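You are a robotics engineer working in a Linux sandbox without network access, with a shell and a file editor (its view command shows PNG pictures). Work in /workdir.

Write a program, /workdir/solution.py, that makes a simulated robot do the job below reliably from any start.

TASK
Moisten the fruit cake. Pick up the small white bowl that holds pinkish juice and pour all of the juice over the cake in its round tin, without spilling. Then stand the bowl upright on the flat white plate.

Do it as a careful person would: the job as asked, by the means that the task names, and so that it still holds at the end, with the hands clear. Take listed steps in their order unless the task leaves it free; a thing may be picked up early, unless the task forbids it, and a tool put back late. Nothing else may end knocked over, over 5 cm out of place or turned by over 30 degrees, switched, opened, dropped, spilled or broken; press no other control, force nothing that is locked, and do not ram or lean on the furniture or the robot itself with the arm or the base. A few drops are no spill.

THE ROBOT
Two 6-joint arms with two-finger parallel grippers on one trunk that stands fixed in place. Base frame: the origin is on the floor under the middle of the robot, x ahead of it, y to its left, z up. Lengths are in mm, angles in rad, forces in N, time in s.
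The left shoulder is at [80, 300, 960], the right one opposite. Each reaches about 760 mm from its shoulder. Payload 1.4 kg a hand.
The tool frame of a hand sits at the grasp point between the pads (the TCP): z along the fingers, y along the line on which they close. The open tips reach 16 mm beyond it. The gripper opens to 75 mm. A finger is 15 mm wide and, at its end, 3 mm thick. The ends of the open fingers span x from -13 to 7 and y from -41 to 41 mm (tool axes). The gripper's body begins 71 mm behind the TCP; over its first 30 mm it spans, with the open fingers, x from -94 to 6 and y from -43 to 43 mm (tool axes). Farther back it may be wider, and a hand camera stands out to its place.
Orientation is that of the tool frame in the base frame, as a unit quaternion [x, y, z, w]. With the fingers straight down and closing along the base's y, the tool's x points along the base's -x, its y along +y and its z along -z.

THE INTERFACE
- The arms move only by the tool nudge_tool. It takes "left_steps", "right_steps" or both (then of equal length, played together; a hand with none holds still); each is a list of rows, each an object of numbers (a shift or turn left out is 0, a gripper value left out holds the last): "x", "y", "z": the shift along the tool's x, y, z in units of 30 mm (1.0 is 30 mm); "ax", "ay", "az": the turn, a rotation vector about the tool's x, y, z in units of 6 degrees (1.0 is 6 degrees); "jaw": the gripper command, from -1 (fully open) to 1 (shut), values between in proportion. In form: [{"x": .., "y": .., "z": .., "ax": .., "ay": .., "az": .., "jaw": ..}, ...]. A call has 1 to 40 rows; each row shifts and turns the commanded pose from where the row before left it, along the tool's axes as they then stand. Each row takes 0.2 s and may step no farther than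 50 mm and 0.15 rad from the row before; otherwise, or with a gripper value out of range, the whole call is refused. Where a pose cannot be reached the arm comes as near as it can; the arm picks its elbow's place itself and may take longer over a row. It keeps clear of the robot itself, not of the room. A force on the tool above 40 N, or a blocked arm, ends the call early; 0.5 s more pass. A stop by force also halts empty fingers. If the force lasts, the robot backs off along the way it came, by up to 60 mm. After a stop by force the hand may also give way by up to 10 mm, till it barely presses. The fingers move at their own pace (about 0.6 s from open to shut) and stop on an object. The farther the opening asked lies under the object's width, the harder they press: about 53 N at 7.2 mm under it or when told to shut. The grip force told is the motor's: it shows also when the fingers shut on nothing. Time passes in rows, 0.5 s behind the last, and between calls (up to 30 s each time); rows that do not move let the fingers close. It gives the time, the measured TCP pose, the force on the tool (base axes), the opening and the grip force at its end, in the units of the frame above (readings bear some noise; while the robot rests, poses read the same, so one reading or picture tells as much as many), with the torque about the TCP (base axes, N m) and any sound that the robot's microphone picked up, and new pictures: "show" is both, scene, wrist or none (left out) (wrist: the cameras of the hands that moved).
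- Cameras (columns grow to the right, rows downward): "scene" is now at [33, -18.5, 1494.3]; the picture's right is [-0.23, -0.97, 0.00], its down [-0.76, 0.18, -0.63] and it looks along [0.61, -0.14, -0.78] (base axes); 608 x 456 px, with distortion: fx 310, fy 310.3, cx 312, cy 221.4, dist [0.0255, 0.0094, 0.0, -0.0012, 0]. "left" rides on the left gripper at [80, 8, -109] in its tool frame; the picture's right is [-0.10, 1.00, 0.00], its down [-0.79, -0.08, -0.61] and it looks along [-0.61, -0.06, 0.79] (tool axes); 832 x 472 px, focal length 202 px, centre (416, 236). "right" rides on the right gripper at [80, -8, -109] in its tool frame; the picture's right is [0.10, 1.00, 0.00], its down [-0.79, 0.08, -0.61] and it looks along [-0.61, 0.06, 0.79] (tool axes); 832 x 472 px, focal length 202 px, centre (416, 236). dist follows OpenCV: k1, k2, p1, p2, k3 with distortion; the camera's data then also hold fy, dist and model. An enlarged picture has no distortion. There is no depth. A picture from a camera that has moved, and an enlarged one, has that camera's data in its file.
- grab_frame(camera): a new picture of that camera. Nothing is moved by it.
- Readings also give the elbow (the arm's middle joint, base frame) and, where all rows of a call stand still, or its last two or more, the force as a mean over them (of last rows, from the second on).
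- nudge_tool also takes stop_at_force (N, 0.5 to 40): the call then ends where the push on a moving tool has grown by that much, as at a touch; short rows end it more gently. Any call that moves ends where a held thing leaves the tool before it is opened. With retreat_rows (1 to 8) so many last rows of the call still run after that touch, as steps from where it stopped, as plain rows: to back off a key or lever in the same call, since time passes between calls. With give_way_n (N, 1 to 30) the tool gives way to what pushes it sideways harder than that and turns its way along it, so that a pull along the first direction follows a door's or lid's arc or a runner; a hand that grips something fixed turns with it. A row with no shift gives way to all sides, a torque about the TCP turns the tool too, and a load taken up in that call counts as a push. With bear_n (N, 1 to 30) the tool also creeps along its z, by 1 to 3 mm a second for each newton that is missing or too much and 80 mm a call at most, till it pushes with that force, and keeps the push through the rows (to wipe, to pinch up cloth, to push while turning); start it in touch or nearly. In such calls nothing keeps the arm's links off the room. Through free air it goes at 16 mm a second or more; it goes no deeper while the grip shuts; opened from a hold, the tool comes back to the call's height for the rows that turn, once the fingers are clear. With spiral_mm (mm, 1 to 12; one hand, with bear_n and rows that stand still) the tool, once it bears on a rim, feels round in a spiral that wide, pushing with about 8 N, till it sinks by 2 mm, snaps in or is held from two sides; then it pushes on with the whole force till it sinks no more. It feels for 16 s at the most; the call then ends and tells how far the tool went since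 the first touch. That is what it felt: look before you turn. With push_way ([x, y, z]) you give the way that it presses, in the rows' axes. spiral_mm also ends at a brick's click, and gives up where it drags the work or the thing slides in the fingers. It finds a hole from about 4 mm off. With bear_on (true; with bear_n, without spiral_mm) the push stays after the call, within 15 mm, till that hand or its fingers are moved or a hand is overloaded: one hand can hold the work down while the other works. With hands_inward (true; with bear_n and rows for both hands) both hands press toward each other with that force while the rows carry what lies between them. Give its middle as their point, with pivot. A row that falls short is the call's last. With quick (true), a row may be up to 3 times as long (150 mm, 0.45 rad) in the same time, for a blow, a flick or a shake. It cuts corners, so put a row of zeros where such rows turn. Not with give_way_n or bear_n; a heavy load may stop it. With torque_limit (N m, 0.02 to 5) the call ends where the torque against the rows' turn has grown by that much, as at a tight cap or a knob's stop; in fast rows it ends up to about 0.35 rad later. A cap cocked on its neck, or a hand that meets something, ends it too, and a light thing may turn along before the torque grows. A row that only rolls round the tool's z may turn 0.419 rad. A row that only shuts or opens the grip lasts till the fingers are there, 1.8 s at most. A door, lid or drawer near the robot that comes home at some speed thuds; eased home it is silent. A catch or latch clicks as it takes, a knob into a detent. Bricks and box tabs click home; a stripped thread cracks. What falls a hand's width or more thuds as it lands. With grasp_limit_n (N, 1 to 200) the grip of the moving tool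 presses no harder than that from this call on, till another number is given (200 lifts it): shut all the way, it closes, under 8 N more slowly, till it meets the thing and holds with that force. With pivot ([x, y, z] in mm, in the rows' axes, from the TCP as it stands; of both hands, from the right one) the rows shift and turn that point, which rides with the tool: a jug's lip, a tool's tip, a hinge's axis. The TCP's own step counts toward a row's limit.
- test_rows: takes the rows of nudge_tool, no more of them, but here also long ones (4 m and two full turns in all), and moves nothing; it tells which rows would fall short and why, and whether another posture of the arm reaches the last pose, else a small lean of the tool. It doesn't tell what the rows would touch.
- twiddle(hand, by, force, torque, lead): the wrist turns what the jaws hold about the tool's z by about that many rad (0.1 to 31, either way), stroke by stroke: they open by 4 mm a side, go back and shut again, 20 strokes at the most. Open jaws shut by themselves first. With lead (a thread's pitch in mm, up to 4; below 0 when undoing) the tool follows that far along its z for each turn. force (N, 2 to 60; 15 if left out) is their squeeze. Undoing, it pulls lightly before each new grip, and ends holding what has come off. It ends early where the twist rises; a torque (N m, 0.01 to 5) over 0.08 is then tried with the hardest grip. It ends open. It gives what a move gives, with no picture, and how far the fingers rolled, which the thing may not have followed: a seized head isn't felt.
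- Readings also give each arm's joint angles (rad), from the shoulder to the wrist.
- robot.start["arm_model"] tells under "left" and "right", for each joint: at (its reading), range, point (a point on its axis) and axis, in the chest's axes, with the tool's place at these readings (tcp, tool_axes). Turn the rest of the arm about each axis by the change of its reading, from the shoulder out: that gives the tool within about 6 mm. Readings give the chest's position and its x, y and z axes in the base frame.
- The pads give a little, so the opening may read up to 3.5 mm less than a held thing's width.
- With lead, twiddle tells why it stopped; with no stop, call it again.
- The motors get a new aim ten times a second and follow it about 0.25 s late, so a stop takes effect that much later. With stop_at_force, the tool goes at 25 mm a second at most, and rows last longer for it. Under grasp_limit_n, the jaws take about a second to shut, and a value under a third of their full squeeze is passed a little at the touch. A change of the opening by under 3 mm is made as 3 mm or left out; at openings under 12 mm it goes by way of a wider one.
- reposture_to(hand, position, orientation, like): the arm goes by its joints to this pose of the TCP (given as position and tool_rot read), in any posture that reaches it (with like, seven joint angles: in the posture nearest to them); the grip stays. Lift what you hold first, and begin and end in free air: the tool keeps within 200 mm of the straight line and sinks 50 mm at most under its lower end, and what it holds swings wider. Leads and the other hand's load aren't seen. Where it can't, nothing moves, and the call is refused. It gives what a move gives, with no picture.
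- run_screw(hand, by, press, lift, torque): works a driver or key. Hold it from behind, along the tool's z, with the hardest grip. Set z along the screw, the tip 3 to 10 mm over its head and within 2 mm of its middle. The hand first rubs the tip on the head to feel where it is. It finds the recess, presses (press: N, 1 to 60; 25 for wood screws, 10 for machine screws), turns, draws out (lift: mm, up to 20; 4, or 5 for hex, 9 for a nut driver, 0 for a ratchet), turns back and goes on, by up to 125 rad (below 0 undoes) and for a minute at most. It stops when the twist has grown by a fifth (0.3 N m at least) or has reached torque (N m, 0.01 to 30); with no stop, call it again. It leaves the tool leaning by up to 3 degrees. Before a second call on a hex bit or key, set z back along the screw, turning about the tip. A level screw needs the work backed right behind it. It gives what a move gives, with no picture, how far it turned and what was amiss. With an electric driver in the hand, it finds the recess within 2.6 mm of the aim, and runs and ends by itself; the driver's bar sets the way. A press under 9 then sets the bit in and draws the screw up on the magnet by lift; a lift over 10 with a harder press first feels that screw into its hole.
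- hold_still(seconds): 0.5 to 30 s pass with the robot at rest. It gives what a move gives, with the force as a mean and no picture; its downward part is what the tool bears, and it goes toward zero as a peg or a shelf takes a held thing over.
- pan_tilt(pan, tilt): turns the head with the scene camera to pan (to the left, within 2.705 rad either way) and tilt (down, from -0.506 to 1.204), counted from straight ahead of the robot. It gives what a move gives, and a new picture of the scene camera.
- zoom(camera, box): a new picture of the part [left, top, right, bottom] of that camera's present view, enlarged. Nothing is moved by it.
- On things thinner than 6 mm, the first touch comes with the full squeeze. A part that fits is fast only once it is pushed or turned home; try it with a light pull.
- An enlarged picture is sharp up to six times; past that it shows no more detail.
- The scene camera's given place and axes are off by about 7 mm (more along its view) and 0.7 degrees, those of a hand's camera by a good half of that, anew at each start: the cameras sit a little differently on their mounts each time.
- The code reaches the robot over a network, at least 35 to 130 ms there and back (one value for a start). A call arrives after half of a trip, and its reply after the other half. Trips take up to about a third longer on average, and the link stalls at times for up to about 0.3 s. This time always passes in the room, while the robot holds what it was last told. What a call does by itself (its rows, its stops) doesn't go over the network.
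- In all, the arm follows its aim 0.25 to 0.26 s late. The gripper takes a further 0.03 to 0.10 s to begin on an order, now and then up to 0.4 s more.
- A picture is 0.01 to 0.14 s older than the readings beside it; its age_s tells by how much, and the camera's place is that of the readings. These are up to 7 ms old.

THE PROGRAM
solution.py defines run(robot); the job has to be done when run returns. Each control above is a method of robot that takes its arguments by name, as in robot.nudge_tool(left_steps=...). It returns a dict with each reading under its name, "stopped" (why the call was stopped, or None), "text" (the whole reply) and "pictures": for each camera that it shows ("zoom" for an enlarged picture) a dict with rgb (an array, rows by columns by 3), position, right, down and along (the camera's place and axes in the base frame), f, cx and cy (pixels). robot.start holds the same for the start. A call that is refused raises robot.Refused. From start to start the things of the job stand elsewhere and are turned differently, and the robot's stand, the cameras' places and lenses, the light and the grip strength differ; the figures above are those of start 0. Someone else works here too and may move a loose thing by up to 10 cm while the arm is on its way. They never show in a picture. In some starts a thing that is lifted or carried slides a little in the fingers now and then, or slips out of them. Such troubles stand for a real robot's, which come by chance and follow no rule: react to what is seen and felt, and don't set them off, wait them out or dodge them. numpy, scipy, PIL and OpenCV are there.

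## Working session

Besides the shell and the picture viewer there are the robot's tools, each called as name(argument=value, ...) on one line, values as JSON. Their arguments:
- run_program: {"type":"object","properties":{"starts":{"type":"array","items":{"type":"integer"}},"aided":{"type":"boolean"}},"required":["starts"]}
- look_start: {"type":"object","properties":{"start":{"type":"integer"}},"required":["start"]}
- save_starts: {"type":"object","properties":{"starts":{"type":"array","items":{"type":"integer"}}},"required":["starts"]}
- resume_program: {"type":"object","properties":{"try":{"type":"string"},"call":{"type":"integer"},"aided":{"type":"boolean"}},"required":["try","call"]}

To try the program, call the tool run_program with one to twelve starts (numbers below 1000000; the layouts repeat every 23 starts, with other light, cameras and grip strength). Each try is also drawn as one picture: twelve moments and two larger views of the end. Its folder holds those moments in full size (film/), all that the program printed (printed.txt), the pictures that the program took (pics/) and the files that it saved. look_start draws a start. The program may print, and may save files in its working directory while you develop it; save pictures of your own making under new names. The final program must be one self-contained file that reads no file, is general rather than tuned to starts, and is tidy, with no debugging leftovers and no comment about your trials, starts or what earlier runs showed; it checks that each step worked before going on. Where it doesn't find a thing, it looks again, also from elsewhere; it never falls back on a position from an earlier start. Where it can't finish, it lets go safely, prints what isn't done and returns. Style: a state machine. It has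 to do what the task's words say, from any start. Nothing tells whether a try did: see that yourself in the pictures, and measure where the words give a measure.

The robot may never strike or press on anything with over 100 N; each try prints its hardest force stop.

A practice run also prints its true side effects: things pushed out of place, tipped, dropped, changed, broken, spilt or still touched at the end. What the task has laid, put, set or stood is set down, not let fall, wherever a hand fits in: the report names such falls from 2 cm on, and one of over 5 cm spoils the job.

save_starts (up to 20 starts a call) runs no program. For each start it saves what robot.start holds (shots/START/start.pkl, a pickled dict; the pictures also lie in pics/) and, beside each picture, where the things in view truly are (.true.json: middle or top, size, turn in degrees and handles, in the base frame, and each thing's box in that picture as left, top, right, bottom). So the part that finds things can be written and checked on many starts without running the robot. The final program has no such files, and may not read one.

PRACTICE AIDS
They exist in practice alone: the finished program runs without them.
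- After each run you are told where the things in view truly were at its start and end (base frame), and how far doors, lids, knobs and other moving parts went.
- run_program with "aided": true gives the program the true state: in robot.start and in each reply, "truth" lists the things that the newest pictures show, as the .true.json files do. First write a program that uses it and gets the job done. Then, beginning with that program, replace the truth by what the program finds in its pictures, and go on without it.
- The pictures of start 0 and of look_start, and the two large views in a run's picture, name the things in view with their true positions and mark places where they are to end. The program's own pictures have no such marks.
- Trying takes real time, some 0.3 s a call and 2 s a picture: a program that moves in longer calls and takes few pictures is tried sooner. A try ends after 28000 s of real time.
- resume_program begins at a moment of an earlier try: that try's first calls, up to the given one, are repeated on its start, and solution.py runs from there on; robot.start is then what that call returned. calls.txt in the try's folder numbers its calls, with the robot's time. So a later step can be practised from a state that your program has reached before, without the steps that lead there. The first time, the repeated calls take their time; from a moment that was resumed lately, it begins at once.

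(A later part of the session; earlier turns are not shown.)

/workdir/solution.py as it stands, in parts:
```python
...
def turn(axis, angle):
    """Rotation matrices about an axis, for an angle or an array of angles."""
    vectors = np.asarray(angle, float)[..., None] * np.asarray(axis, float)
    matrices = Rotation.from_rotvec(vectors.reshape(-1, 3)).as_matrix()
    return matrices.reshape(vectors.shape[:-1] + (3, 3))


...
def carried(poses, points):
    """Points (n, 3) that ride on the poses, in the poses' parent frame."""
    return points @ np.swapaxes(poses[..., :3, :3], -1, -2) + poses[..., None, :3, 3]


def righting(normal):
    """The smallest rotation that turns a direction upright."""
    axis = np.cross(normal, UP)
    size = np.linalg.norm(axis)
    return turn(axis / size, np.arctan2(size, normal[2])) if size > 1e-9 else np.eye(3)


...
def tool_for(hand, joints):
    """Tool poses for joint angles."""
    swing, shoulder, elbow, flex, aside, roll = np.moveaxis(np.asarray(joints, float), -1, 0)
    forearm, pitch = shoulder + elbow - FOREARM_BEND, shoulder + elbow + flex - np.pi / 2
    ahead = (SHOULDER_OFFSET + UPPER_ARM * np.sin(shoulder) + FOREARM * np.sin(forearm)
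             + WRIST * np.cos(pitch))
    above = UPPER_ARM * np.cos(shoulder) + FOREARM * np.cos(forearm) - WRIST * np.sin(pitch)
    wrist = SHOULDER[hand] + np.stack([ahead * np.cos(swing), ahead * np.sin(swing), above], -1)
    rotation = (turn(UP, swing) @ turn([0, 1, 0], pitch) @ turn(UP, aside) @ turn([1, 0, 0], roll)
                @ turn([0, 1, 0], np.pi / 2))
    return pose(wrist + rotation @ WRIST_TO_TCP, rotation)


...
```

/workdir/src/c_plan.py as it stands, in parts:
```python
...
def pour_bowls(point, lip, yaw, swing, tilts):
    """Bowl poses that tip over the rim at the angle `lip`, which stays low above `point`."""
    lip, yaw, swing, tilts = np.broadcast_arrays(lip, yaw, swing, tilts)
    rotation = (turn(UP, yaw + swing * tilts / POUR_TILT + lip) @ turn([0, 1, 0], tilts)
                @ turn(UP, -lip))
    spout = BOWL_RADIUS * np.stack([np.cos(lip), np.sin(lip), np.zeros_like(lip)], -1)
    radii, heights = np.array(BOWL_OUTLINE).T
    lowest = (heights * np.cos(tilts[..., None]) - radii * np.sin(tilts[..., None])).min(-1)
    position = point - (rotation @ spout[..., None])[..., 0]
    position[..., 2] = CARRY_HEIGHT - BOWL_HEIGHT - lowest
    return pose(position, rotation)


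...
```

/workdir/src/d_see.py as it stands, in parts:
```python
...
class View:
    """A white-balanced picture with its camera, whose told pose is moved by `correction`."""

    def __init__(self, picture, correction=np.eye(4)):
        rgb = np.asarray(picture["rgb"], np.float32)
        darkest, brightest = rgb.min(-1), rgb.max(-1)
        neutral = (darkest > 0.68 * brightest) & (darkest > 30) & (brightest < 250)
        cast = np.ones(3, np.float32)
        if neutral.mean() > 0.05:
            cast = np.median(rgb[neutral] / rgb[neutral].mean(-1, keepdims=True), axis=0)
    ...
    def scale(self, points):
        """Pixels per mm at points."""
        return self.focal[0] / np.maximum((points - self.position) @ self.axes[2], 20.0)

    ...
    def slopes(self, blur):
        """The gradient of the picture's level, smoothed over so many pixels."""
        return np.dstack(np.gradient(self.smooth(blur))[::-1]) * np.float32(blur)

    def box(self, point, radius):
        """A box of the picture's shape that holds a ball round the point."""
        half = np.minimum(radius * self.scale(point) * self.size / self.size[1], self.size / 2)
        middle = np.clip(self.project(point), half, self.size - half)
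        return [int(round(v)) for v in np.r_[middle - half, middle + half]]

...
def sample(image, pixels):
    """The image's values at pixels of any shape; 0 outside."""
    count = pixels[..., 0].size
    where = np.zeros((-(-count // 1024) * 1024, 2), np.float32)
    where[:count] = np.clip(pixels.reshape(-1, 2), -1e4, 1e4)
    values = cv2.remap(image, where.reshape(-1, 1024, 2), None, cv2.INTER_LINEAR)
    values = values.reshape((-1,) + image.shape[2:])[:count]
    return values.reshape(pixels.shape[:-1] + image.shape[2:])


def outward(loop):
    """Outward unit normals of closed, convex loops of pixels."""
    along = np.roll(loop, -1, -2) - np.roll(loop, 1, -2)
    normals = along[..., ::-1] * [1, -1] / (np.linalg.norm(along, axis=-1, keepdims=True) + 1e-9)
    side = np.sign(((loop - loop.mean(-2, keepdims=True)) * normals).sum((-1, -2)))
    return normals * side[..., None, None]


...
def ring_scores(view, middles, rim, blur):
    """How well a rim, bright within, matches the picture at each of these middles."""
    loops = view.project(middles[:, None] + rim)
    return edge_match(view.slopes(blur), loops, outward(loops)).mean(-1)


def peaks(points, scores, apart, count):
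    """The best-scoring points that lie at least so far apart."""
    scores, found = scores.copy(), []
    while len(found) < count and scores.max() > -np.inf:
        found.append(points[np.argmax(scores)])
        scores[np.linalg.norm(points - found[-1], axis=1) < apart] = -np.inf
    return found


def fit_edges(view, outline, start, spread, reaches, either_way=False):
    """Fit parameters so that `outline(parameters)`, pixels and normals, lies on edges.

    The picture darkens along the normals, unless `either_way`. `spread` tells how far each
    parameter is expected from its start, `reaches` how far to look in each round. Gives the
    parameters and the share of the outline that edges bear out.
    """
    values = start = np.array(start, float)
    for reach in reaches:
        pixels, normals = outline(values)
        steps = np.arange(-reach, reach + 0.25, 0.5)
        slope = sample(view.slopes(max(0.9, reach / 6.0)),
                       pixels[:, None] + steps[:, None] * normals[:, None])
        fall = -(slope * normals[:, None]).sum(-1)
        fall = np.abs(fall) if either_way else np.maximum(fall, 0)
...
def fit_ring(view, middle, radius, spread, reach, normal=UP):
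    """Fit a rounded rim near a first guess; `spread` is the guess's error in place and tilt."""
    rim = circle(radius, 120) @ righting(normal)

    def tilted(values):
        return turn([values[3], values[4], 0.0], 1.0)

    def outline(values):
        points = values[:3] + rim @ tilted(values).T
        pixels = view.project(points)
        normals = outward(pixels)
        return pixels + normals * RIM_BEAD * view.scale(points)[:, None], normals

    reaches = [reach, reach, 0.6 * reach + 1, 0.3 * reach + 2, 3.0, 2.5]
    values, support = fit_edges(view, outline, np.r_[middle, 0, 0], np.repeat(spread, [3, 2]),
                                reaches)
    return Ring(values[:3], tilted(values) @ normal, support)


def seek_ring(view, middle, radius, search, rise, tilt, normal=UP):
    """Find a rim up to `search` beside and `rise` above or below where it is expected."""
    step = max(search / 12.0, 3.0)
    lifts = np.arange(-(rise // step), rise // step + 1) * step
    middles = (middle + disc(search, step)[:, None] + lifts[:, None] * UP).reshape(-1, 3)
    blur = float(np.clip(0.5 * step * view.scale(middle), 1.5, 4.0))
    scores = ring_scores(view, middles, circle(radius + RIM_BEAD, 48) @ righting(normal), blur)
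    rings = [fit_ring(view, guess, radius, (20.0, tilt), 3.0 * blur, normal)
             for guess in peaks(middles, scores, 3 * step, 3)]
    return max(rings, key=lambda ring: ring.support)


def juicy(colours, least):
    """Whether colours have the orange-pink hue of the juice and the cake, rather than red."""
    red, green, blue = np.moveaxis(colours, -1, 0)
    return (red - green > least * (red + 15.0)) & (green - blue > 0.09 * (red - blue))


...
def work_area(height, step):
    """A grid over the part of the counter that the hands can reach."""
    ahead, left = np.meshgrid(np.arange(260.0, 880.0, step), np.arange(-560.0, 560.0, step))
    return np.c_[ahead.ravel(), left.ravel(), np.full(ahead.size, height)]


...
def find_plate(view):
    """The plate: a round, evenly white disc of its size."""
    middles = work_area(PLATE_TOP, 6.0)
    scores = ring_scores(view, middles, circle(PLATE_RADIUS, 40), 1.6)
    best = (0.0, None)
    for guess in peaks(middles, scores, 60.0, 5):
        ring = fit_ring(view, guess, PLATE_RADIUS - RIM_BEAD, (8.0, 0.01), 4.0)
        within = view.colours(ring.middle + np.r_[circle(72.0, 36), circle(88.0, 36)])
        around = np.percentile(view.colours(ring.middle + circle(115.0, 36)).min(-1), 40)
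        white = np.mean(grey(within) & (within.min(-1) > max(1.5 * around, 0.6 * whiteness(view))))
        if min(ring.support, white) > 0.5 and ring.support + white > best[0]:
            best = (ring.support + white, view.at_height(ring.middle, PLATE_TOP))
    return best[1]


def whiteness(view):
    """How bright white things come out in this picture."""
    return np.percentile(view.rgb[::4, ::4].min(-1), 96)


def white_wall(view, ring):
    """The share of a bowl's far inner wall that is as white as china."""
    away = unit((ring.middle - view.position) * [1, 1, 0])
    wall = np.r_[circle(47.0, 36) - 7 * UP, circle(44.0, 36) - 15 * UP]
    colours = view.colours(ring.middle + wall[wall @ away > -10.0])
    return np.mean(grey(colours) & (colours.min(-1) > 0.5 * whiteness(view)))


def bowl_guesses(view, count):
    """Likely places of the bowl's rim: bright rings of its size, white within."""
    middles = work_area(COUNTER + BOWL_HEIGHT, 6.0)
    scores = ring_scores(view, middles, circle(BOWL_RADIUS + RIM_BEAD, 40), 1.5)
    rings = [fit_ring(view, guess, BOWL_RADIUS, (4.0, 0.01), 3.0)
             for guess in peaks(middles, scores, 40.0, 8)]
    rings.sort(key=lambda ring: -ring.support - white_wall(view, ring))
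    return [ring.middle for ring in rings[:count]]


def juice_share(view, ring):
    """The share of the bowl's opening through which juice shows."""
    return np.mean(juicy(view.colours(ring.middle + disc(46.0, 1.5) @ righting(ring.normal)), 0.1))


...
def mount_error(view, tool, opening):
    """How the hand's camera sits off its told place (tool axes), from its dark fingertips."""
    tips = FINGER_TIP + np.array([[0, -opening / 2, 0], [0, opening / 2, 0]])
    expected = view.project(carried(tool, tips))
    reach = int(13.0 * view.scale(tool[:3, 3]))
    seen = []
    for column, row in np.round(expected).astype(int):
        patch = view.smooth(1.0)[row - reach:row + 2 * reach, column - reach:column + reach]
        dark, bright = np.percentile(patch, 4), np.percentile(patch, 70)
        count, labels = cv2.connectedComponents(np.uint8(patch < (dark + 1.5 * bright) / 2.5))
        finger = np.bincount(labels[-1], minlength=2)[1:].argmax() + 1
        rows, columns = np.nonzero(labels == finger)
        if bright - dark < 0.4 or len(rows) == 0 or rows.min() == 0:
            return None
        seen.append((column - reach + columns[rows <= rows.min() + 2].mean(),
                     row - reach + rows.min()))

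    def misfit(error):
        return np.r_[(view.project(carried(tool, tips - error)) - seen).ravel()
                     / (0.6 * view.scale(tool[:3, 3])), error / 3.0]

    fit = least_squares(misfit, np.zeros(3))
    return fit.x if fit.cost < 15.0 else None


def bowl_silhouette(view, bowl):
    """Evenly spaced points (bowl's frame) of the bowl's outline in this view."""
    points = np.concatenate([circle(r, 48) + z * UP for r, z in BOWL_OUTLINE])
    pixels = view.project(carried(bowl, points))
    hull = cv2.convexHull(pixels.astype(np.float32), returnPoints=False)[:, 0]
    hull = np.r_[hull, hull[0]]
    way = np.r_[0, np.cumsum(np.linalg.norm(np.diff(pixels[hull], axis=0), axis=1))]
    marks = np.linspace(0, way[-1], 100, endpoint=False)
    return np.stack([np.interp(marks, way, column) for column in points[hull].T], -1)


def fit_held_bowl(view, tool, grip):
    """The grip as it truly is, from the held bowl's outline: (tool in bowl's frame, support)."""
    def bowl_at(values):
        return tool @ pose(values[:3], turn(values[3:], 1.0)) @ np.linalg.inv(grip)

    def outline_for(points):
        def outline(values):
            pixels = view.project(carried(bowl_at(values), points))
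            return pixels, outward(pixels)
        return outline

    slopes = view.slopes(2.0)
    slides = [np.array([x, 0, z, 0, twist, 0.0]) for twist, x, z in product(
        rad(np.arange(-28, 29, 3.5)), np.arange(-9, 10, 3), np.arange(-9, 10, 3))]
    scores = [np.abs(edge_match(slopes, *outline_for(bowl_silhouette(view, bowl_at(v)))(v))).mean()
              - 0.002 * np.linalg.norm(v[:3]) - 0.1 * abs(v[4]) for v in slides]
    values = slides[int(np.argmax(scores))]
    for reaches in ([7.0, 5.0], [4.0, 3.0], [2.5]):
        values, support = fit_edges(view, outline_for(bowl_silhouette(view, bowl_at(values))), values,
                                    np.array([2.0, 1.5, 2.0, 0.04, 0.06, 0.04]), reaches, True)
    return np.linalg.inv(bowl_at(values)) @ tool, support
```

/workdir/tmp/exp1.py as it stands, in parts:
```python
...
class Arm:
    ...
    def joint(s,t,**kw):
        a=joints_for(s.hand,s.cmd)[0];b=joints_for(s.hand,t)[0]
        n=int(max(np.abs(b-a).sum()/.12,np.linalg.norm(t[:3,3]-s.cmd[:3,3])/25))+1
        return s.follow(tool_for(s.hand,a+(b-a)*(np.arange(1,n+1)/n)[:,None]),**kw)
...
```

View /workdir/tmp/o.png

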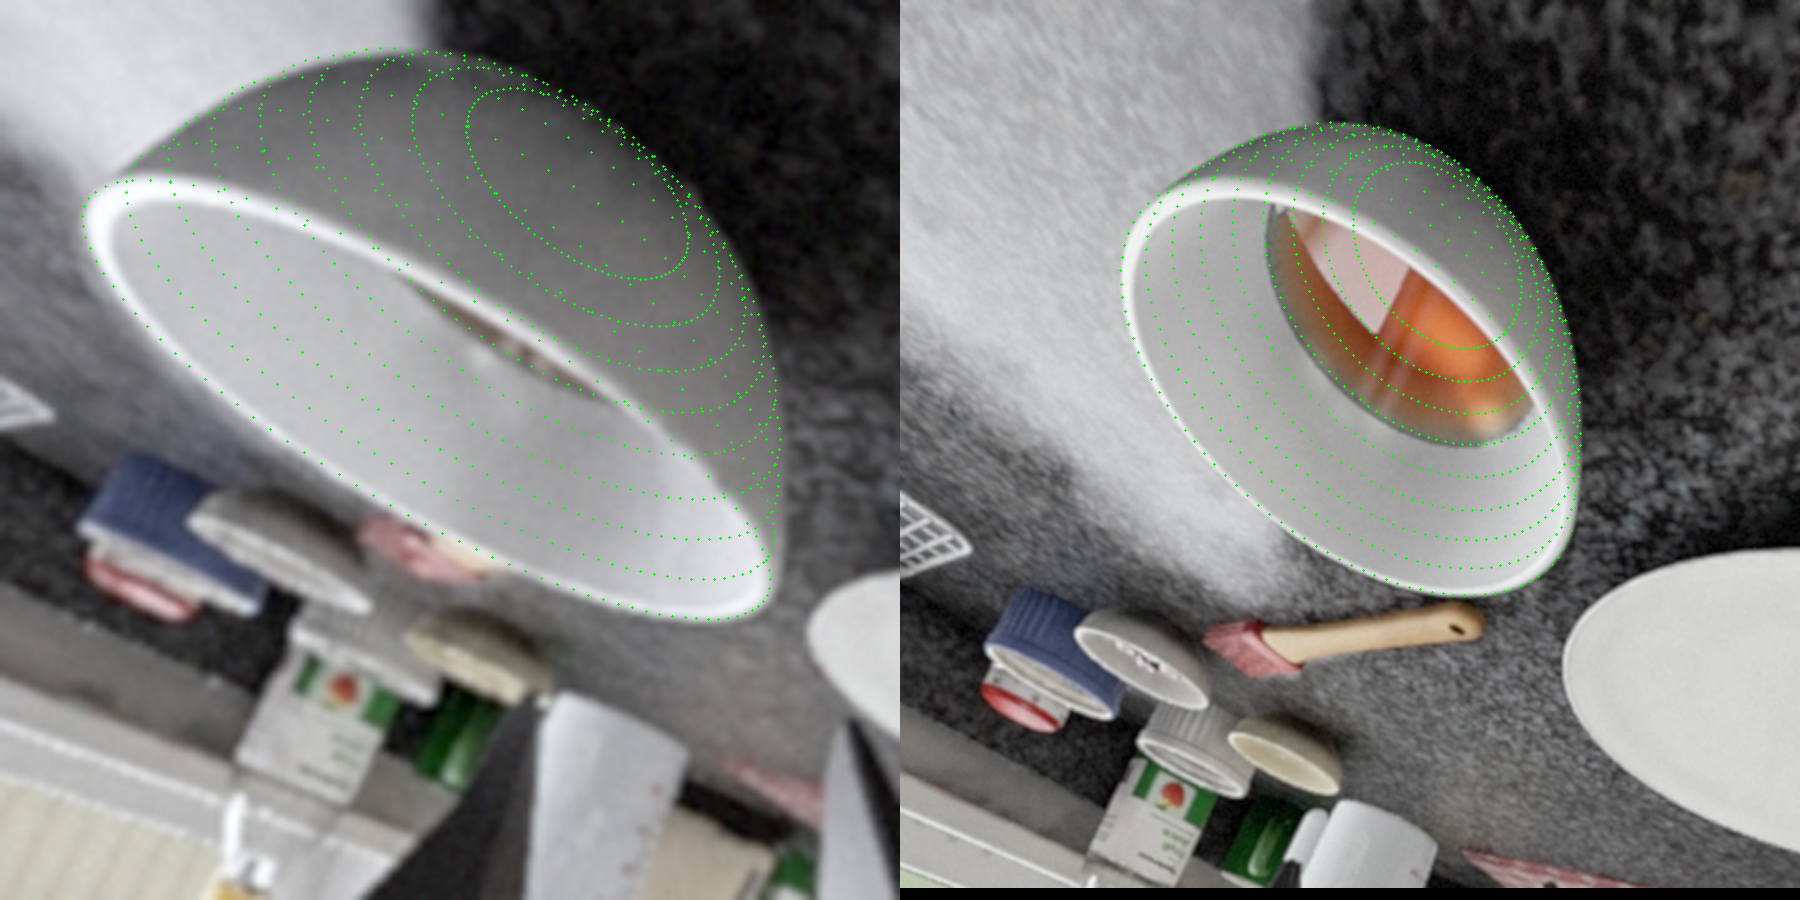

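```bash
cd /workdir && mkdir -p old && cp -r src old/src1 && rm src/*.py && cat > src/a_head.py <<'EOF'
"""Pour the juice of the small bowl over the fruit cake, then stand the bowl on the plate.

The bowl is wider than the jaws, so it is pinched by its wall. A planner picks the hand, the
grip and the turn of the bowl from the arms' kinematics. Where no single grip serves from the
bowl over the cake to the plate, the bowl is stood on a bare spot of the counter and taken anew.
The head's camera finds the things; the hand's camera finds each again before it is acted on.
Lengths are in mm, angles in rad, poses are 4 x 4 matrices in the base frame.
"""
from collections import Counter
from dataclasses import dataclass, replace
from itertools import product

import cv2
import numpy as np
from numpy.linalg import inv, norm
from scipy.optimize import least_squares
from scipy.spatial import cKDTree
from scipy.spatial.transform import Rotation

rad = np.radians
UP = np.array([0.0, 0.0, 1.0])
LEVEL = np.array([1.0, 1.0, 0.0])

# The things. A bowl's frame sits in the middle of its rim, with the grip on its +x side.
COUNTER = 900.0
BOWL_RADIUS, BOWL_HEIGHT, BOWL_WALL, BOWL_FLARE = 52.0, 47.5, 3.2, rad(20)
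BOWL_OUTLINE = ((53.0, 1.2), (53.4, -1.0), (51.4, -7.0), (49.0, -14.0), (46.0, -21.0),
                (42.0, -28.0), (37.0, -34.0), (31.0, -39.5), (22.0, -47.5))
RIM_BEAD = 1.6
TIN_RADIUS, TIN_TOP = 121.0, COUNTER + 75.0
CAKE_RADIUS, CAKE_TOP = 111.0, COUNTER + 48.0
PLATE_RADIUS, PLATE_TOP = 99.5, COUNTER + 20.0
WELL_RADIUS, WELL_TOP = 58.0, COUNTER + 6.0

# The arms. Joint angles are counted alike for both arms, as for the right one.
SHOULDER = np.array([60.0, 300.0, 960.0])
SHOULDER_OFFSET, UPPER_ARM, FOREARM, FOREARM_BEND, WRIST = 20.0, 264.0, 252.24, 0.2402, 74.0
WRIST_TO_TCP = np.array([44.0, 0.0, 166.3])
JOINT_LOW = np.array([-2.5, -1.535, 0.035, -1.535, -1.535, -2.059])
JOINT_HIGH = np.array([2.5, 2.059, 3.054, 1.535, 1.535, 2.059])
FULL_OPENING = 75.0
FINGER_TIP = np.array([6.0, 0.0, 9.5])
EOF
cat > src/b_geom.py <<'EOF'


# ---------------------------------------------------------------- poses and kinematics

def unit(vector):
    return vector / norm(vector, axis=-1, keepdims=True)


def apart(one, other):
    """The distance of points as seen from above."""
    return norm((one - other)[..., :2], axis=-1)


def turn(axis, angle):
    """Rotation matrices about an axis, for an angle or an array of angles."""
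    vectors = np.asarray(angle, float)[..., None] * np.asarray(axis, float)
    matrices = Rotation.from_rotvec(vectors.reshape(-1, 3)).as_matrix()
    return matrices.reshape(vectors.shape[:-1] + (3, 3))


def rotation_vector(poses):
    return Rotation.from_matrix(poses[..., :3, :3]).as_rotvec()


def pose(position, rotation=np.eye(3)):
    position, rotation = np.asarray(position, float), np.asarray(rotation, float)
    result = np.zeros(np.broadcast_shapes(position.shape[:-1], rotation.shape[:-2]) + (4, 4))
    result[..., :3, :3], result[..., :3, 3], result[..., 3, 3] = rotation, position, 1.0
    return result


def shifted(poses, shift):
    return pose(poses[..., :3, 3] + shift, poses[..., :3, :3])


def carried(poses, points):
    """Points (n, 3) that ride on the poses, in the poses' parent frame."""
    return points @ np.swapaxes(poses[..., :3, :3], -1, -2) + poses[..., None, :3, 3]


def righting(normal):
    """The smallest rotation that turns a direction upright."""
    axis = np.cross(normal, UP)
    size = norm(axis)
    return turn(axis / size, np.arctan2(size, normal[2])) if size > 1e-9 else np.eye(3)


def tilt_of(normal):
    return np.arccos(np.clip(normal[2], -1.0, 1.0))


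def circle(radius, count):
    angles = np.arange(count) * 2 * np.pi / count
    return radius * np.c_[np.cos(angles), np.sin(angles), np.zeros(count)]


def disc(radius, step):
    """A level grid of points within a radius of the origin."""
    ticks = np.arange(-(radius // step), radius // step + 1) * step
    points = np.stack(np.meshgrid(ticks, ticks, [0.0]), -1).reshape(-1, 3)
    return points[norm(points, axis=1) <= radius]


def interpolate(marks, known_marks, rows):
    return np.stack([np.interp(marks, known_marks, column) for column in rows.T], -1)


def joints_for(origin, tools):
    """Joint angles of the arm at `origin` for tool poses, and how much farther it could reach."""
    wrist = tools[..., :3, 3] - tools[..., :3, :3] @ WRIST_TO_TCP - origin
    swing = np.arctan2(wrist[..., 1], wrist[..., 0])
    cos, sin = np.cos(swing), np.sin(swing)

    def in_arm_plane(v):
        return cos * v[..., 0] + sin * v[..., 1], cos * v[..., 1] - sin * v[..., 0], v[..., 2]

    zx, zy, zz = in_arm_plane(tools[..., :3, 2])
    yx, yy, yz = in_arm_plane(tools[..., :3, 1])
    aside, pitch = np.arcsin(np.clip(zy, -1, 1)), np.arctan2(-zz, zx)
    ahead = np.hypot(wrist[..., 0], wrist[..., 1]) - SHOULDER_OFFSET - WRIST * np.cos(pitch)
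    above = wrist[..., 2] + WRIST * np.sin(pitch)
    span = np.hypot(ahead, above)
    bend = np.arccos(np.clip((span**2 - UPPER_ARM**2 - FOREARM**2) / (2 * UPPER_ARM * FOREARM),
                             -1, 1))
    shoulder = np.arctan2(ahead, above) - np.arctan2(FOREARM * np.sin(bend),
                                                     UPPER_ARM + FOREARM * np.cos(bend))
    elbow = bend + FOREARM_BEND
    flex = pitch - shoulder - elbow + np.pi / 2
    roll = np.arctan2(yx * np.sin(pitch) + yz * np.cos(pitch),
                      (yz * np.sin(pitch) - yx * np.cos(pitch)) * zy + yy * np.cos(aside))
    return np.stack([swing, shoulder, elbow, flex, aside, roll], -1), UPPER_ARM + FOREARM - span


def arm_points(origin, joints):
    """The places of the elbow and of the first wrist joint."""
    swing, shoulder, elbow = np.moveaxis(joints[..., :3], -1, 0)
    ahead = np.stack([np.cos(swing), np.sin(swing), np.zeros_like(swing)], -1)

    def link(length, angle):
        return length * (np.sin(angle)[..., None] * ahead + np.cos(angle)[..., None] * UP)

    middle = origin + SHOULDER_OFFSET * ahead + link(UPPER_ARM, shoulder)
    return middle, middle + link(FOREARM, shoulder + elbow - FOREARM_BEND)


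def tool_for(origin, joints):
    """Tool poses for joint angles."""
    swing, shoulder, elbow, flex, aside, roll = np.moveaxis(joints, -1, 0)
    wrist = turn(UP, swing) @ turn([0, 1, 0], shoulder + elbow + flex - np.pi / 2)
    rotation = wrist @ turn(UP, aside) @ turn([1, 0, 0], roll) @ turn([0, 1, 0], np.pi / 2)
    return pose(arm_points(origin, joints)[1] + WRIST * wrist[..., 0] + rotation @ WRIST_TO_TCP,
                rotation)
EOF
cat > src/c_see.py <<'EOF'


# ---------------------------------------------------------------- seeing

BOWL_POINTS = np.concatenate([circle(radius, 48) + z * UP for radius, z in BOWL_OUTLINE])


class View:
    """A white-balanced picture with its camera, whose told pose is moved by `correction`."""

    def __init__(self, picture, camera, correction):
        rgb = np.asarray(picture["rgb"], np.float32)
        darkest, brightest = rgb.min(-1), rgb.max(-1)
        neutral = (darkest > 0.68 * brightest) & (darkest > 30) & (brightest < 250)
        cast = np.ones(3, np.float32)
        if neutral.mean() > 0.05:
            cast = np.median(rgb[neutral] / rgb[neutral].mean(-1, keepdims=True), axis=0)
        self.camera, self.correction = camera, correction
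        self.rgb = rgb / cast
        self.level = np.log(self.rgb.min(-1) + 25.0)
        self.clear = np.pad(np.ones_like(darkest[3:-3, 3:-3]), 3)
        self.size = np.array(rgb.shape[1::-1], float)
        self.position = carried(correction, np.array([picture["position"]], float))[0]
        self.axes = np.array([picture[k] for k in ("right", "down", "along")]) @ correction[:3, :3].T
        self.focal = np.array([picture["f"], picture.get("fy", picture["f"])], float)
        self.centre = np.array([picture["cx"], picture["cy"]], float)
        self.distortion = np.asarray(picture.get("dist", np.zeros(5)), float)

    def project(self, points):
        local = (points - self.position) @ self.axes.T
        x, y = np.moveaxis(local[..., :2] / np.maximum(local[..., 2:], 1.0), -1, 0)
        k1, k2, p1, p2, k3 = self.distortion
        rr = np.minimum(x * x + y * y, 4.0)
        swell = 1 + rr * (k1 + rr * (k2 + rr * k3))
        bent = np.stack([x * swell + 2 * p1 * x * y + p2 * (rr + 2 * x * x),
                         y * swell + 2 * p2 * x * y + p1 * (rr + 2 * y * y)], -1)
        return bent * self.focal + self.centre

    def scale(self, points):
        """Pixels per mm at points."""
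        return self.focal[0] / np.maximum((points - self.position) @ self.axes[2], 20.0)

    def ignore(self, points):
        """Leave out the part of the picture that a convex thing with these points covers."""
        hull = cv2.convexHull(np.int32(self.project(points)))
        cv2.fillConvexPoly(self.clear, hull, 0.0)
        cv2.polylines(self.clear, [hull], True, 0.0, 11)

    def shows(self, pixels):
        return sample(self.clear, pixels) > 0.99

    def colours(self, points):
        return sample(self.rgb, self.project(points))

    def smooth(self, blur):
        return cv2.GaussianBlur(self.level, (0, 0), blur)

    def slopes(self, blur):
        """The gradient of the picture's level, smoothed over so many pixels."""
        slopes = np.dstack(np.gradient(self.smooth(blur))[::-1])
        return slopes * self.clear[..., None] * np.float32(blur)

    def box(self, point, radius):
        """A box of the picture's shape that holds a ball round the point."""
        half = np.minimum(radius * self.scale(point) * self.size / self.size[1], self.size / 2)
        middle = np.clip(self.project(point), half, self.size - half)
        return [int(round(v)) for v in np.r_[middle - half, middle + half]]

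    def at_height(self, points, height):
        """The points on the same lines of sight that lie at that height."""
        rays = points - self.position
        return self.position + rays * (height - self.position[2]) / rays[..., 2:]


def sample(image, pixels):
    """The image's values at pixels of any shape; 0 outside."""
    count = pixels[..., 0].size
    where = np.zeros((-(-count // 1024) * 1024, 2), np.float32)
    where[:count] = np.clip(pixels.reshape(-1, 2), -1e4, 1e4)
    values = cv2.remap(image, where.reshape(-1, 1024, 2), None, cv2.INTER_LINEAR)
    values = values.reshape((-1,) + image.shape[2:])[:count]
    return values.reshape(pixels.shape[:-1] + image.shape[2:])


def outward(loop):
    """Outward unit normals of closed, convex loops of pixels."""
    along = np.roll(loop, -1, -2) - np.roll(loop, 1, -2)
    normals = along[..., ::-1] * [1, -1] / (norm(along, axis=-1, keepdims=True) + 1e-9)
    side = np.sign(((loop - loop.mean(-2, keepdims=True)) * normals).sum((-1, -2)))
    return normals * side[..., None, None]


def edge_match(slopes, loops):
    """From -1 to 1: how plainly the picture darkens outward at each pixel of the loops."""
    slope = sample(slopes, loops)
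    size = norm(slope, axis=-1)
    agreement = -(slope * outward(loops)).sum(-1) / (size + 1e-6)
    return agreement**3 * size / (size + 0.03)


def ring_scores(view, middles, rim, blur):
    """How well a rim, bright within, matches the picture at each of these middles."""
    return edge_match(view.slopes(blur), view.project(middles[:, None] + rim)).mean(-1)


def peaks(points, scores, distance, count):
    """The best-scoring points that lie at least so far apart."""
    scores, found = np.array(scores), []
    while len(found) < count and scores.max() > -np.inf:
        found.append(points[np.argmax(scores)])
        scores[norm(points - found[-1], axis=1) < distance] = -np.inf
    return found


def fit_edges(view, outline, start, spread, reaches, either_way=False):
    """Fit parameters so that `outline(parameters)`, pixels and normals, lies on edges.

    The picture darkens along the normals, unless `either_way`. `spread` tells how far each
    parameter is expected from its start, `reaches` how far to look in each round. Gives the
    parameters and the share of the visible outline that edges bear out.
    """
    values = start = np.array(start, float)
    for reach in reaches:
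        pixels, normals = outline(values)
        shown = view.shows(pixels)
        steps = np.arange(-reach, reach + 0.25, 0.5)
        slope = sample(view.slopes(max(0.9, reach / 6.0)),
                       pixels[:, None] + steps[:, None] * normals[:, None])
        fall = -(slope * normals[:, None]).sum(-1)
        fall = np.abs(fall) if either_way else np.maximum(fall, 0)
        fall = fall**3 / ((slope**2).sum(-1) + 1e-9)
        best = np.argmax(fall * (1 - 0.7 * (steps / reach) ** 2), 1)
        strength = fall[np.arange(len(best)), best] * shown
        weight = np.sqrt(strength / (strength + 0.03))
        found = pixels + steps[best, None] * normals

        def misfit(trial):
            across = ((outline(trial)[0] - found) * normals).sum(-1) / max(0.6, reach / 5.0)
            return np.r_[weight * np.sign(across) * np.sqrt(np.log1p(across**2)),
                         (trial - start) / spread]

        values = least_squares(misfit, values, x_scale=spread, max_nfev=25).x
    off = np.abs(((outline(values)[0] - found) * normals).sum(-1))
    return values, np.mean((off < 1.3) & (strength > 0.012)) / max(shown.mean(), 0.45)


@dataclass
class Ring:
    middle: np.ndarray
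    normal: np.ndarray
    support: float


def fit_ring(view, middle, radius, spread, reach, normal=UP):
    """Fit a rounded rim near a first guess; `spread` is the guess's error in place and tilt."""
    rim = circle(radius, 120) @ righting(normal)

    def tilted(values):
        return turn([values[3], values[4], 0.0], 1.0)

    def outline(values):
        points = values[:3] + rim @ tilted(values).T
        pixels = view.project(points)
        normals = outward(pixels)
        return pixels + normals * RIM_BEAD * view.scale(points)[:, None], normals

    reaches = [reach, reach, 0.6 * reach + 1, 0.3 * reach + 2, 3.0, 2.5]
    values, support = fit_edges(view, outline, np.r_[middle, 0, 0], np.repeat(spread, [3, 2]),
                                reaches)
    return Ring(values[:3], tilted(values) @ normal, support)


def seek_ring(view, middle, radius, search, rise, tilt, normal=UP):
    """Find a rim up to `search` beside and `rise` above or below where it is expected."""
    step = max(search / 20.0, 3.0)
    lifts = np.arange(-(rise // step), rise // step + 1) * step
    middles = (middle + disc(search, step)[:, None] + lifts[:, None] * UP).reshape(-1, 3)
    blur = float(np.clip(0.6 * step * view.scale(middle), 1.5, 4.0))
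    scores = ring_scores(view, middles, circle(radius + RIM_BEAD, 48) @ righting(normal), blur)
    rings = [fit_ring(view, guess, radius, (15.0, tilt), 4.0 * blur, normal)
             for guess in peaks(middles, scores, 3 * step, 4)]
    return max(rings, key=lambda ring: ring.support)


def juicy(colours, least):
    """Whether colours have the orange-pink hue of the juice and the cake, rather than red."""
    red, green, blue = np.moveaxis(colours, -1, 0)
    return (red - green > least * (red + 15.0)) & (green - blue > 0.09 * (red - blue))


def grey(colours):
    return colours.min(-1) > 0.8 * colours.max(-1)


def whiteness(view):
    """How bright white things come out in this picture."""
    return np.percentile(view.rgb[::4, ::4].min(-1), 96)


def work_area(height, step):
    """A grid over the part of the counter that the hands can reach."""
    ahead, left = np.meshgrid(np.arange(260.0, 880.0, step), np.arange(-560.0, 560.0, step))
    return np.c_[ahead.ravel(), left.ravel(), np.full(ahead.size, height)]


def find_tin(view, middles):
    """The tin, near one of these middles: where the cake's colour shows through its opening."""
    blur = 2.5 * view.scale(middles.mean(0))
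    cake = juicy(cv2.GaussianBlur(view.rgb, (0, 0), blur), 0.14).astype(np.float32)

    def score(middle, points):
        pixels = view.project(points)
        votes = (1.6 * sample(cake, pixels) - 0.6) * view.shows(pixels)
        within = ((apart(points, middle[:, None]) < CAKE_RADIUS)
                  & (apart(view.at_height(points, TIN_TOP), middle[:, None]) < TIN_RADIUS - 3.0))
        return within @ votes, within.sum(1)

    def crust(middle, radius, step):
        return np.r_[middle[:2], CAKE_TOP] + disc(radius, step)

    seen = sample(cake, view.project(crust(np.zeros(3), 104.0, 13.0) + middles[:, None] * LEVEL))
    middle = middles[np.argmax(seen.mean(1))]
    for radius, step in ((60.0, 6.0), (8.0, 2.0)):
        middles = middle + disc(radius, step)
        votes, counts = score(middles, crust(middle, CAKE_RADIUS + radius, 4.0))
        middle = middles[np.argmax(votes)]
    return middle if votes.max() > 0.25 * np.pi * (CAKE_RADIUS / 4.0) ** 2 else None


def find_plate(view):
    """The plate: a round, evenly white disc of its size."""
    middles = work_area(PLATE_TOP, 6.0)
    scores = ring_scores(view, middles, circle(PLATE_RADIUS, 40), 1.6)
    best = (0.0, None)
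    for guess in peaks(middles, scores, 60.0, 5):
        ring = fit_ring(view, guess, PLATE_RADIUS - RIM_BEAD, (8.0, 0.02), 4.0)
        within = view.colours(ring.middle + np.r_[circle(72.0, 36), circle(88.0, 36)])
        around = np.percentile(view.colours(ring.middle + circle(115.0, 36)).min(-1), 40)
        white = np.mean(grey(within) & (within.min(-1) > max(1.5 * around, 0.6 * whiteness(view))))
        if ring.support > 0.7 and white > 0.5 and ring.support + white > best[0]:
            best = (ring.support + white, view.at_height(ring.middle, PLATE_TOP))
    return best[1]


def white_wall(view, ring):
    """The share of a bowl's far inner wall that is as white as china."""
    away = unit((ring.middle - view.position) * LEVEL)
    wall = np.r_[circle(47.0, 36) - 7 * UP, circle(44.0, 36) - 15 * UP]
    colours = view.colours(ring.middle + wall[wall @ away > -10.0])
    return np.mean(grey(colours) & (colours.min(-1) > 0.5 * whiteness(view)))


def bowl_guesses(view, count):
    """Likely places of the bowl's rim: bright rings of its size, white within."""
    middles = work_area(COUNTER + BOWL_HEIGHT, 6.0)
    scores = ring_scores(view, middles, circle(BOWL_RADIUS + RIM_BEAD, 40), 1.5)
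    rings = [fit_ring(view, guess, BOWL_RADIUS, (4.0, 0.01), 3.0)
             for guess in peaks(middles, scores, 40.0, 8)]
    rings.sort(key=lambda ring: -ring.support - white_wall(view, ring))
    return [ring.middle for ring in rings[:count]]


def juice_share(view, ring):
    """The share of the bowl's opening through which juice shows."""
    return np.mean(juicy(view.colours(ring.middle + disc(46.0, 1.5) @ righting(ring.normal)), 0.1))


def find_clutter(view, bowl, tin, plate):
    """Points of the counter that other things cover: they are coloured, unlike the stone."""
    points = work_area(COUNTER + 5.0, 6.0)
    colours = sample(cv2.GaussianBlur(view.rgb, (0, 0), 1.0), view.project(points))
    covered = np.ptp(colours, axis=-1) > 0.25 * colours.max(-1) + 8.0
    for middle, radius in ((bowl, BOWL_RADIUS), (tin, TIN_RADIUS), (plate, PLATE_RADIUS)):
        covered &= apart(points, view.at_height(middle, COUNTER + 5.0)) > 1.15 * radius
    return points[covered]


def mount_error(view, tool, opening):
    """How the hand's camera sits off its told place (tool axes), from its dark fingertips."""
    tips = FINGER_TIP + np.array([[0, -opening / 2, 0], [0, opening / 2, 0]])
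    reach = int(13.0 * view.scale(tool[:3, 3]))
    seen = []
    for column, row in np.round(view.project(carried(tool, tips))).astype(int):
        patch = view.smooth(1.0)[row - reach:row + 2 * reach, column - reach:column + reach]
        dark, bright = np.percentile(patch, 4), np.percentile(patch, 70)
        labels = cv2.connectedComponents(np.uint8(patch < (dark + 1.5 * bright) / 2.5))[1]
        rows, columns = np.nonzero(labels == np.bincount(labels[-1], minlength=2)[1:].argmax() + 1)
        if bright - dark < 0.4 or len(rows) == 0 or rows.min() == 0:
            return None
        seen.append((column - reach + columns[rows <= rows.min() + 2].mean(),
                     row - reach + rows.min()))

    def misfit(error):
        return np.r_[(view.project(carried(tool, tips - error)) - seen).ravel()
                     / (0.6 * view.scale(tool[:3, 3])), error / 3.0]

    fit = least_squares(misfit, np.zeros(3))
    return fit.x if fit.cost < 15.0 else None


def bowl_silhouette(view, bowl):
    """Evenly spaced points (bowl's frame) of the bowl's outline in this view."""
    pixels = view.project(carried(bowl, BOWL_POINTS))
    hull = cv2.convexHull(pixels.astype(np.float32), returnPoints=False)[:, 0]
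    hull = np.r_[hull, hull[0]]
    way = np.r_[0, np.cumsum(norm(np.diff(pixels[hull], axis=0), axis=1))]
    return interpolate(np.linspace(0, way[-1], 100, endpoint=False), way, BOWL_POINTS[hull])


def fit_held_bowl(view, tool, grip):
    """The grip as it truly is, from the held bowl's outline: (tool in bowl's frame, support)."""
    coarse, fine = view.slopes(2.0), view.slopes(1.0)

    def bowl_at(values):
        return tool @ pose(values[:3], turn(values[3:], 1.0)) @ inv(grip)

    def match(values, slopes):
        loop = view.project(carried(bowl_at(values), bowl_silhouette(view, bowl_at(values))))
        within = norm(sample(fine, loop - 7.0 * outward(loop)), axis=-1)
        return (np.abs(edge_match(slopes, loop)).mean() - np.mean(within**2 / (within**2 + 0.003))
                - 0.003 * norm(values[:3]) - 0.1 * norm(values[3:]))

    def refined(values):
        for reaches in ([6.0, 4.0], [3.0, 2.5]):
            points = bowl_silhouette(view, bowl_at(values))

            def outline(trial):
                pixels = view.project(carried(bowl_at(trial), points))
                return pixels, outward(pixels)

            values, support = fit_edges(view, outline, values,
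                                        np.array([2.0, 1.0, 2.0, 0.03, 0.06, 0.03]), reaches, True)
        return values, support

    slides = np.array([[x, 0, z, 0, twist, 0] for twist, x, z in product(
        rad(np.arange(-28, 29, 4)), np.arange(-12, 13, 3), np.arange(-12, 13, 3))])
    guesses = peaks(slides, [match(values, coarse) for values in slides], 4.0, 3)
    values, support = max(map(refined, guesses), key=lambda fit: match(fit[0], fine))
    return inv(bowl_at(values)) @ tool, support
EOF
cat > src/d_arm.py <<'EOF'


# ---------------------------------------------------------------- moving

BRISK, CAREFUL, GENTLE, CREEP = 200.0, 85.0, 50.0, 25.0  # mm/s
MM_PER_RAD = 300.0
ROW_TIME, MOST_ROWS, RAMP_ROWS = 0.2, 40, 3
SAFE_HEIGHT = TIN_TOP + 85.0
COMMAND_LOW = np.maximum(JOINT_LOW + 0.02, [-np.inf, -np.inf, FOREARM_BEND + 0.1] + [-np.inf] * 3)
COMMAND_HIGH = JOINT_HIGH - 0.02
MOST_BIAS = 0.09
PARKED = np.array([0.9, -0.55, 2.0, 0.42, 0.0, 0.0])
OVERLOOKING = np.array([-0.35, -0.25, 1.35, 1.45, 0.0, 0.0])


class Trouble(Exception):
    """A step did not work."""


class Arm:
    """An arm. Its soft joints are read off their true angles, and they trail their command."""

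    def __init__(self, robot, name, side):
        self.robot, self.name, self.side = robot, name, side
        self.origin = SHOULDER * [1, side, 1]
        self.error = np.eye(4)  # the true tool in the frame of the tool as it is read
        self.mount = np.zeros(3)  # how the camera sits off its told place, in the tool's axes
        self.bias = np.zeros(6)  # what the joints have to be told beyond the wanted angles
        self.note(robot.start)
        self.command = self.reading

    def note(self, reply):
        self.reading = pose(reply[f"{self.name}_position"],
                            Rotation.from_quat(reply[f"{self.name}_tool_rot"]).as_matrix())
        self.opening = reply[f"{self.name}_gripper_width"]

    @property
    def tool(self):
        return self.reading @ self.error

    def joints(self, tools):
        return joints_for(self.origin, tools @ inv(self.error))

    def toward_shoulder(self, point):
        return unit((self.origin - point) * LEVEL)

    def send(self, commands, opening=None, **options):
        """One call of nudge_tool through these commanded poses."""
        steps = inv(np.concatenate([self.command[None], commands[:-1]])) @ commands
        rows = [dict(zip(("x", "y", "z", "ax", "ay", "az"), row)) for row in
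                np.c_[steps[:, :3, 3] / 30.0, rotation_vector(steps) / rad(6)].tolist()]
        if opening is not None:
            rows[0]["jaw"] = 1.0 - 2.0 * opening / FULL_OPENING
        reply = self.robot.nudge_tool(**{f"{self.name}_steps": rows}, **options)
        self.note(reply)
        self.command = commands[-1]
        if reply["stopped"] or "out of reach" in reply["text"]:
            self.command, self.bias = self.reading, np.zeros(6)
            raise Trouble(reply["stopped"] or f"the {self.name} hand fell short")

    def follow(self, tools, speed, opening=None):
        """Pass through tool poses by the joints, easing in and out."""
        wanted = self.joints(tools.reshape(-1, 4, 4))[0]
        angles = np.vstack([joints_for(self.origin, self.command)[0],
                            np.clip(wanted + self.bias, COMMAND_LOW, COMMAND_HIGH)])
        angles = interpolate(np.linspace(0, len(wanted), 25 * len(wanted) + 1),
                             np.arange(len(angles)), angles)
        poses = tool_for(self.origin, angles)
        steps = inv(poses[:-1]) @ poses[1:]
        turns = np.maximum(norm(rotation_vector(steps), axis=1), abs(np.diff(angles, axis=0)).max(1))
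        way = np.r_[0, np.cumsum(np.maximum(norm(steps[:, :3, 3], axis=1), MM_PER_RAD * turns))]
        rows = int(way[-1] / (speed * ROW_TIME)) + 1
        calls = -(-rows // (MOST_ROWS - RAMP_ROWS))
        middles = np.arange(-(-rows // calls) + min(rows, RAMP_ROWS)) + 0.5
        pace = np.minimum(np.minimum(middles, middles[::-1]), RAMP_ROWS)
        for call in range(calls):
            marks = (call + np.cumsum(pace) / pace.sum()) * way[-1] / calls
            self.send(tool_for(self.origin, interpolate(marks, way, angles)), opening)

    def settle(self, tool, tolerance):
        """Make up for sag and friction at this pose. Gives how far off the tool remains."""
        for _ in range(4):
            off = inv(tool) @ self.tool
            if norm(off[:3, 3]) < tolerance and norm(rotation_vector(off)) < tolerance / 150.0:
                break
            lag = self.joints(tool)[0] - self.joints(self.tool)[0]
            self.bias = np.clip(self.bias + 0.9 * lag, -MOST_BIAS, MOST_BIAS)
            self.follow(tool, GENTLE)
        return norm((tool - self.tool)[:3, 3])

    def go(self, tools, speed, tolerance, opening=None):
        self.follow(tools, speed, opening)
        return self.settle(tools.reshape(-1, 4, 4)[-1], tolerance)

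    def set_jaws(self, opening, **options):
        self.send(np.array([self.command] * 6), opening, **options)

    def take_posture(self, joints):
        """Rise clear of everything on the counter, then go to these joint angles, hand open."""
        posture = tool_for(self.origin, joints * [self.side, 1, 1, 1, 1, 1]) @ self.error
        if norm((posture - self.tool)[:3, 3]) < 25.0:
            return
        self.bias = np.zeros(6)
        rise = np.linspace(0, max(SAFE_HEIGHT - self.tool[2, 3], 0.0), 12)[1:, None]
        if rise.any():
            self.follow(shifted(self.tool, rise * (UP + 0.3 * self.toward_shoulder(self.tool[:3, 3]))),
                        CAREFUL)
        self.follow(posture, BRISK, FULL_OPENING)

    def look(self):
        reply = self.robot.grab_frame(camera=self.name)
        self.note(reply)
        return View(reply["pictures"][self.name], self.name,
                    self.tool @ pose(self.mount) @ inv(self.reading))

    def gauge_camera(self):
        """Find how the camera sits on the hand, once."""
        if not self.mount.any():
            found = mount_error(self.look(), self.tool, self.opening)
            self.mount = self.mount if found is None else found

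    def learn_from(self, ring, height):
        """Take a level rim of known height as the measure of the arm's error. Gives its middle."""
        middle = np.r_[ring.middle[:2], height]
        error = inv(self.reading) @ pose(middle, righting(ring.normal)) @ pose(-ring.middle) @ self.tool
        if norm(error[:3, 3]) > 50.0 or norm(rotation_vector(error)) > rad(12):
            return None
        self.error = error
        return middle
EOF
cat > src/e_plan.py <<'EOF'


# ---------------------------------------------------------------- planning

GRIP_OPENING = 44.0
GRIP_LEANS = rad([30, 40, 46, 50, 54, 57, 60])
GRIP_SKEWS = rad([0, 14, 28, 40])
TIP_DEPTH = 21.0
POUR_TILT = rad(100)
CARRY_HEIGHT = TIN_TOP + BOWL_HEIGHT + 27.0
YAWS = rad(np.arange(0.0, 360.0, 5.0))
BARRED = 100.0
RELAY_COST = 4.0
BOWL_BALLS = np.c_[BOWL_POINTS[::4], np.zeros(len(BOWL_POINTS[::4]))]


@dataclass
class Layout:
    """Where the things stand: the middles of their rims, and points of other things."""
    bowl: np.ndarray
    tin: np.ndarray
    plate: np.ndarray
    clutter: np.ndarray

    def solids(self):
        """The tin, the plate and the counter as upright cylinders (middle, radius, top)."""
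        return [(self.tin, TIN_RADIUS, TIN_TOP), (self.plate, PLATE_RADIUS, PLATE_TOP),
                (self.plate, np.inf, COUNTER)]

    def moved(self, shift):
        return Layout(self.bowl + shift, self.tin + shift, self.plate + shift, self.clutter + shift)


@dataclass
class Plan:
    """How the bowl is taken, and whether it is emptied in that grip."""
    arm: Arm
    grip: np.ndarray
    skew: float
    yaw: float
    pours: bool
    cost: float

    @property
    def opening(self):
        return GRIP_OPENING + 25.0 * self.skew

    def tool(self, rim):
        return pose(rim, turn(UP, self.yaw)) @ skewed(self.grip, self.skew)


def wall_grip(lean, inner_finger):
    """The tool in the bowl's frame: pads flat on the wall, leaning along it, camera below."""
    down_wall = np.array([-np.sin(BOWL_FLARE), 0.0, -np.cos(BOWL_FLARE)])
    y = inner_finger * np.array([-np.cos(BOWL_FLARE), 0.0, np.sin(BOWL_FLARE)])
    z = np.cos(lean) * down_wall - np.sin(lean) * np.cross(y, down_wall)
    depth = TIP_DEPTH - FINGER_TIP[2] * np.cos(lean) - FINGER_TIP[0] * np.sin(lean)
    return pose(np.array([BOWL_RADIUS, 0.0, 0.0]) + depth * down_wall, np.c_[np.cross(y, z), y, z])


def skewed(grip, skew):
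    """The grip turned toward the bowl's middle. It reaches farther; shutting draws the bowl in."""
    return pose(grip[:3, 3], turn(UP, skew * np.sign(grip[1, 2])) @ grip[:3, :3])


def hand_balls(arm, opening):
    """Balls (x, y, z, radius) in the tool's frame that stand for the hand, its camera first."""
    half = opening / 2
    balls = [(87, 9 * arm.side, -118, 16), (45, 5 * arm.side, -120, 8), (-44, 0, -115, 36),
             (-44, 0, -166, 42)]
    for y in (-1, 1):
        balls += [(0, y * (half + 2), 4, 2), (0, y * (half + 5), -25, 6),
                  (-2, y * (half + 12), -62, 10), (-86, y * (half + 12), -62, 10),
                  (-8, y * 38, -84, 15), (-80, y * 38, -84, 15)]
    return np.array(balls, float)


def gap(poses, balls, solids):
    """For each pose, the least distance of the balls that ride on it from the solids."""
    points = carried(poses, balls[:, :3])
    least = np.inf
    for middle, radius, top in solids:
        beside, above = apart(points, middle) - radius, points[..., 2] - top
        least = np.minimum(least, np.hypot(np.maximum(beside, 0), np.maximum(above, 0))
                           + np.minimum(np.maximum(beside, above), 0))
    return (least - balls[:, 3]).min(-1)


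def clutter_distance(points, layout):
    """How far points lie, seen from above, from the nearest other thing."""
    if not len(layout.clutter):
        return np.full(points.shape[:-1], np.inf)
    return cKDTree(layout.clutter[:, :2]).query(points[..., :2])[0]


def shortfall(value, least, ample):
    """A cost that is 0 from `ample` on, 1 at `least` and over BARRED below that."""
    return np.maximum((ample - value) / (ample - least), 0) ** 2 + BARRED * (value < least)


def hand_cost(arm, tools, layout, opening=BOWL_WALL, least=5.0):
    """What speaks against tool poses: little reach or joint travel left, little room."""
    joints, spare = arm.joints(tools)
    margin = np.minimum(joints - JOINT_LOW, JOINT_HIGH - joints) - [0, 0, 0, 0, 0.25, 0]
    balls, solids = hand_balls(arm, opening), layout.solids()
    return (3 * shortfall(spare, 3.0, 30.0) + shortfall(margin.min(-1), 0.08, 0.35)
            + 2 * shortfall(gap(tools, balls, solids[:2]), least, least + 15.0)
            + 2 * shortfall(gap(tools, balls, solids[2:]), least, least + 20.0))


def standing_costs(arm, grip, rim, layout):
    """For each of YAWS, the cost of taking or leaving a bowl that stands with its rim there."""
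    tools = pose(rim, turn(UP, YAWS)) @ grip
    camera = carried(tools, hand_balls(arm, 0.0)[:1, :3])[:, 0]
    grazes = (clutter_distance(camera, layout) < 35.0) & (camera[:, 2] < COUNTER + 42.0)
    askew = arm.joints(tools)[0][:, 4]
    return hand_cost(arm, tools, layout, GRIP_OPENING) + 4.0 * grazes + 0.5 * askew**2


def pour_bowls(point, lip, yaw, swing, tilts):
    """Bowl poses that tip over the rim at the angle `lip`, which stays low above `point`."""
    lip, yaw, swing, tilts = np.broadcast_arrays(lip, yaw, swing, tilts)
    rotation = (turn(UP, yaw + swing * tilts / POUR_TILT + lip) @ turn([0, 1, 0], tilts)
                @ turn(UP, -lip))
    spout = BOWL_RADIUS * np.stack([np.cos(lip), np.sin(lip), np.zeros_like(lip)], -1)
    radii, heights = np.array(BOWL_OUTLINE).T
    lowest = (heights * np.cos(tilts[..., None]) - radii * np.sin(tilts[..., None])).min(-1)
    position = point - (rotation @ spout[..., None])[..., 0]
    position[..., 2] = CARRY_HEIGHT - BOWL_HEIGHT - lowest
    return pose(position, rotation)


def best_pour(arm, grip, layout):
    """The cheapest way to empty the bowl over the cake: (cost, arguments of pour_bowls)."""
    lip, yaw, swing = (a.ravel() for a in np.meshgrid(
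        rad([120, 150, 180, 210, 240]), YAWS[::3], rad([-60, -30, 0, 30, 60])))
    tilts = np.linspace(0, POUR_TILT, 7)
    best = (np.inf, None)
    for offset in (0.0, 16.0, 32.0):
        if (offset / 25.0) ** 2 > best[0]:
            break
        point = layout.tin + offset * arm.toward_shoulder(layout.tin)
        tools = pour_bowls(point, lip[:, None], yaw[:, None], swing[:, None], tilts) @ grip
        costs = (hand_cost(arm, tools, layout, least=20.0).max(-1)
                 + 0.3 * swing**2 + 0.5 * (lip - np.pi) ** 2 + (offset / 25.0) ** 2
                 + 0.2 * (arm.joints(tools)[0][..., 4] ** 2).max(-1))
        k = np.argmin(costs)
        if costs[k] < best[0]:
            best = (costs[k], (point, lip[k], yaw[k], swing[k]))
    return best


def best_standing(arm, grip, rim, layout):
    """The cheapest way to stand the bowl with its rim there: (cost, pose of the bowl)."""
    costs = standing_costs(arm, grip, rim, layout)
    return costs.min(), pose(rim, turn(UP, YAWS[np.argmin(costs)]))


def best_on_plate(arm, grip, layout):
    """The cheapest way to stand the bowl on the plate: (cost, pose of the bowl)."""
    rim = np.r_[layout.plate[:2], WELL_TOP + BOWL_HEIGHT]
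    options = [(offset / 10.0,
                *best_standing(arm, grip, rim + offset * arm.toward_shoulder(rim), layout))
               for offset in (0.0, 6.0, 12.0)]
    return min(((extra + cost, bowl) for extra, cost, bowl in options), key=lambda o: o[0])


def relay_spot(layout):
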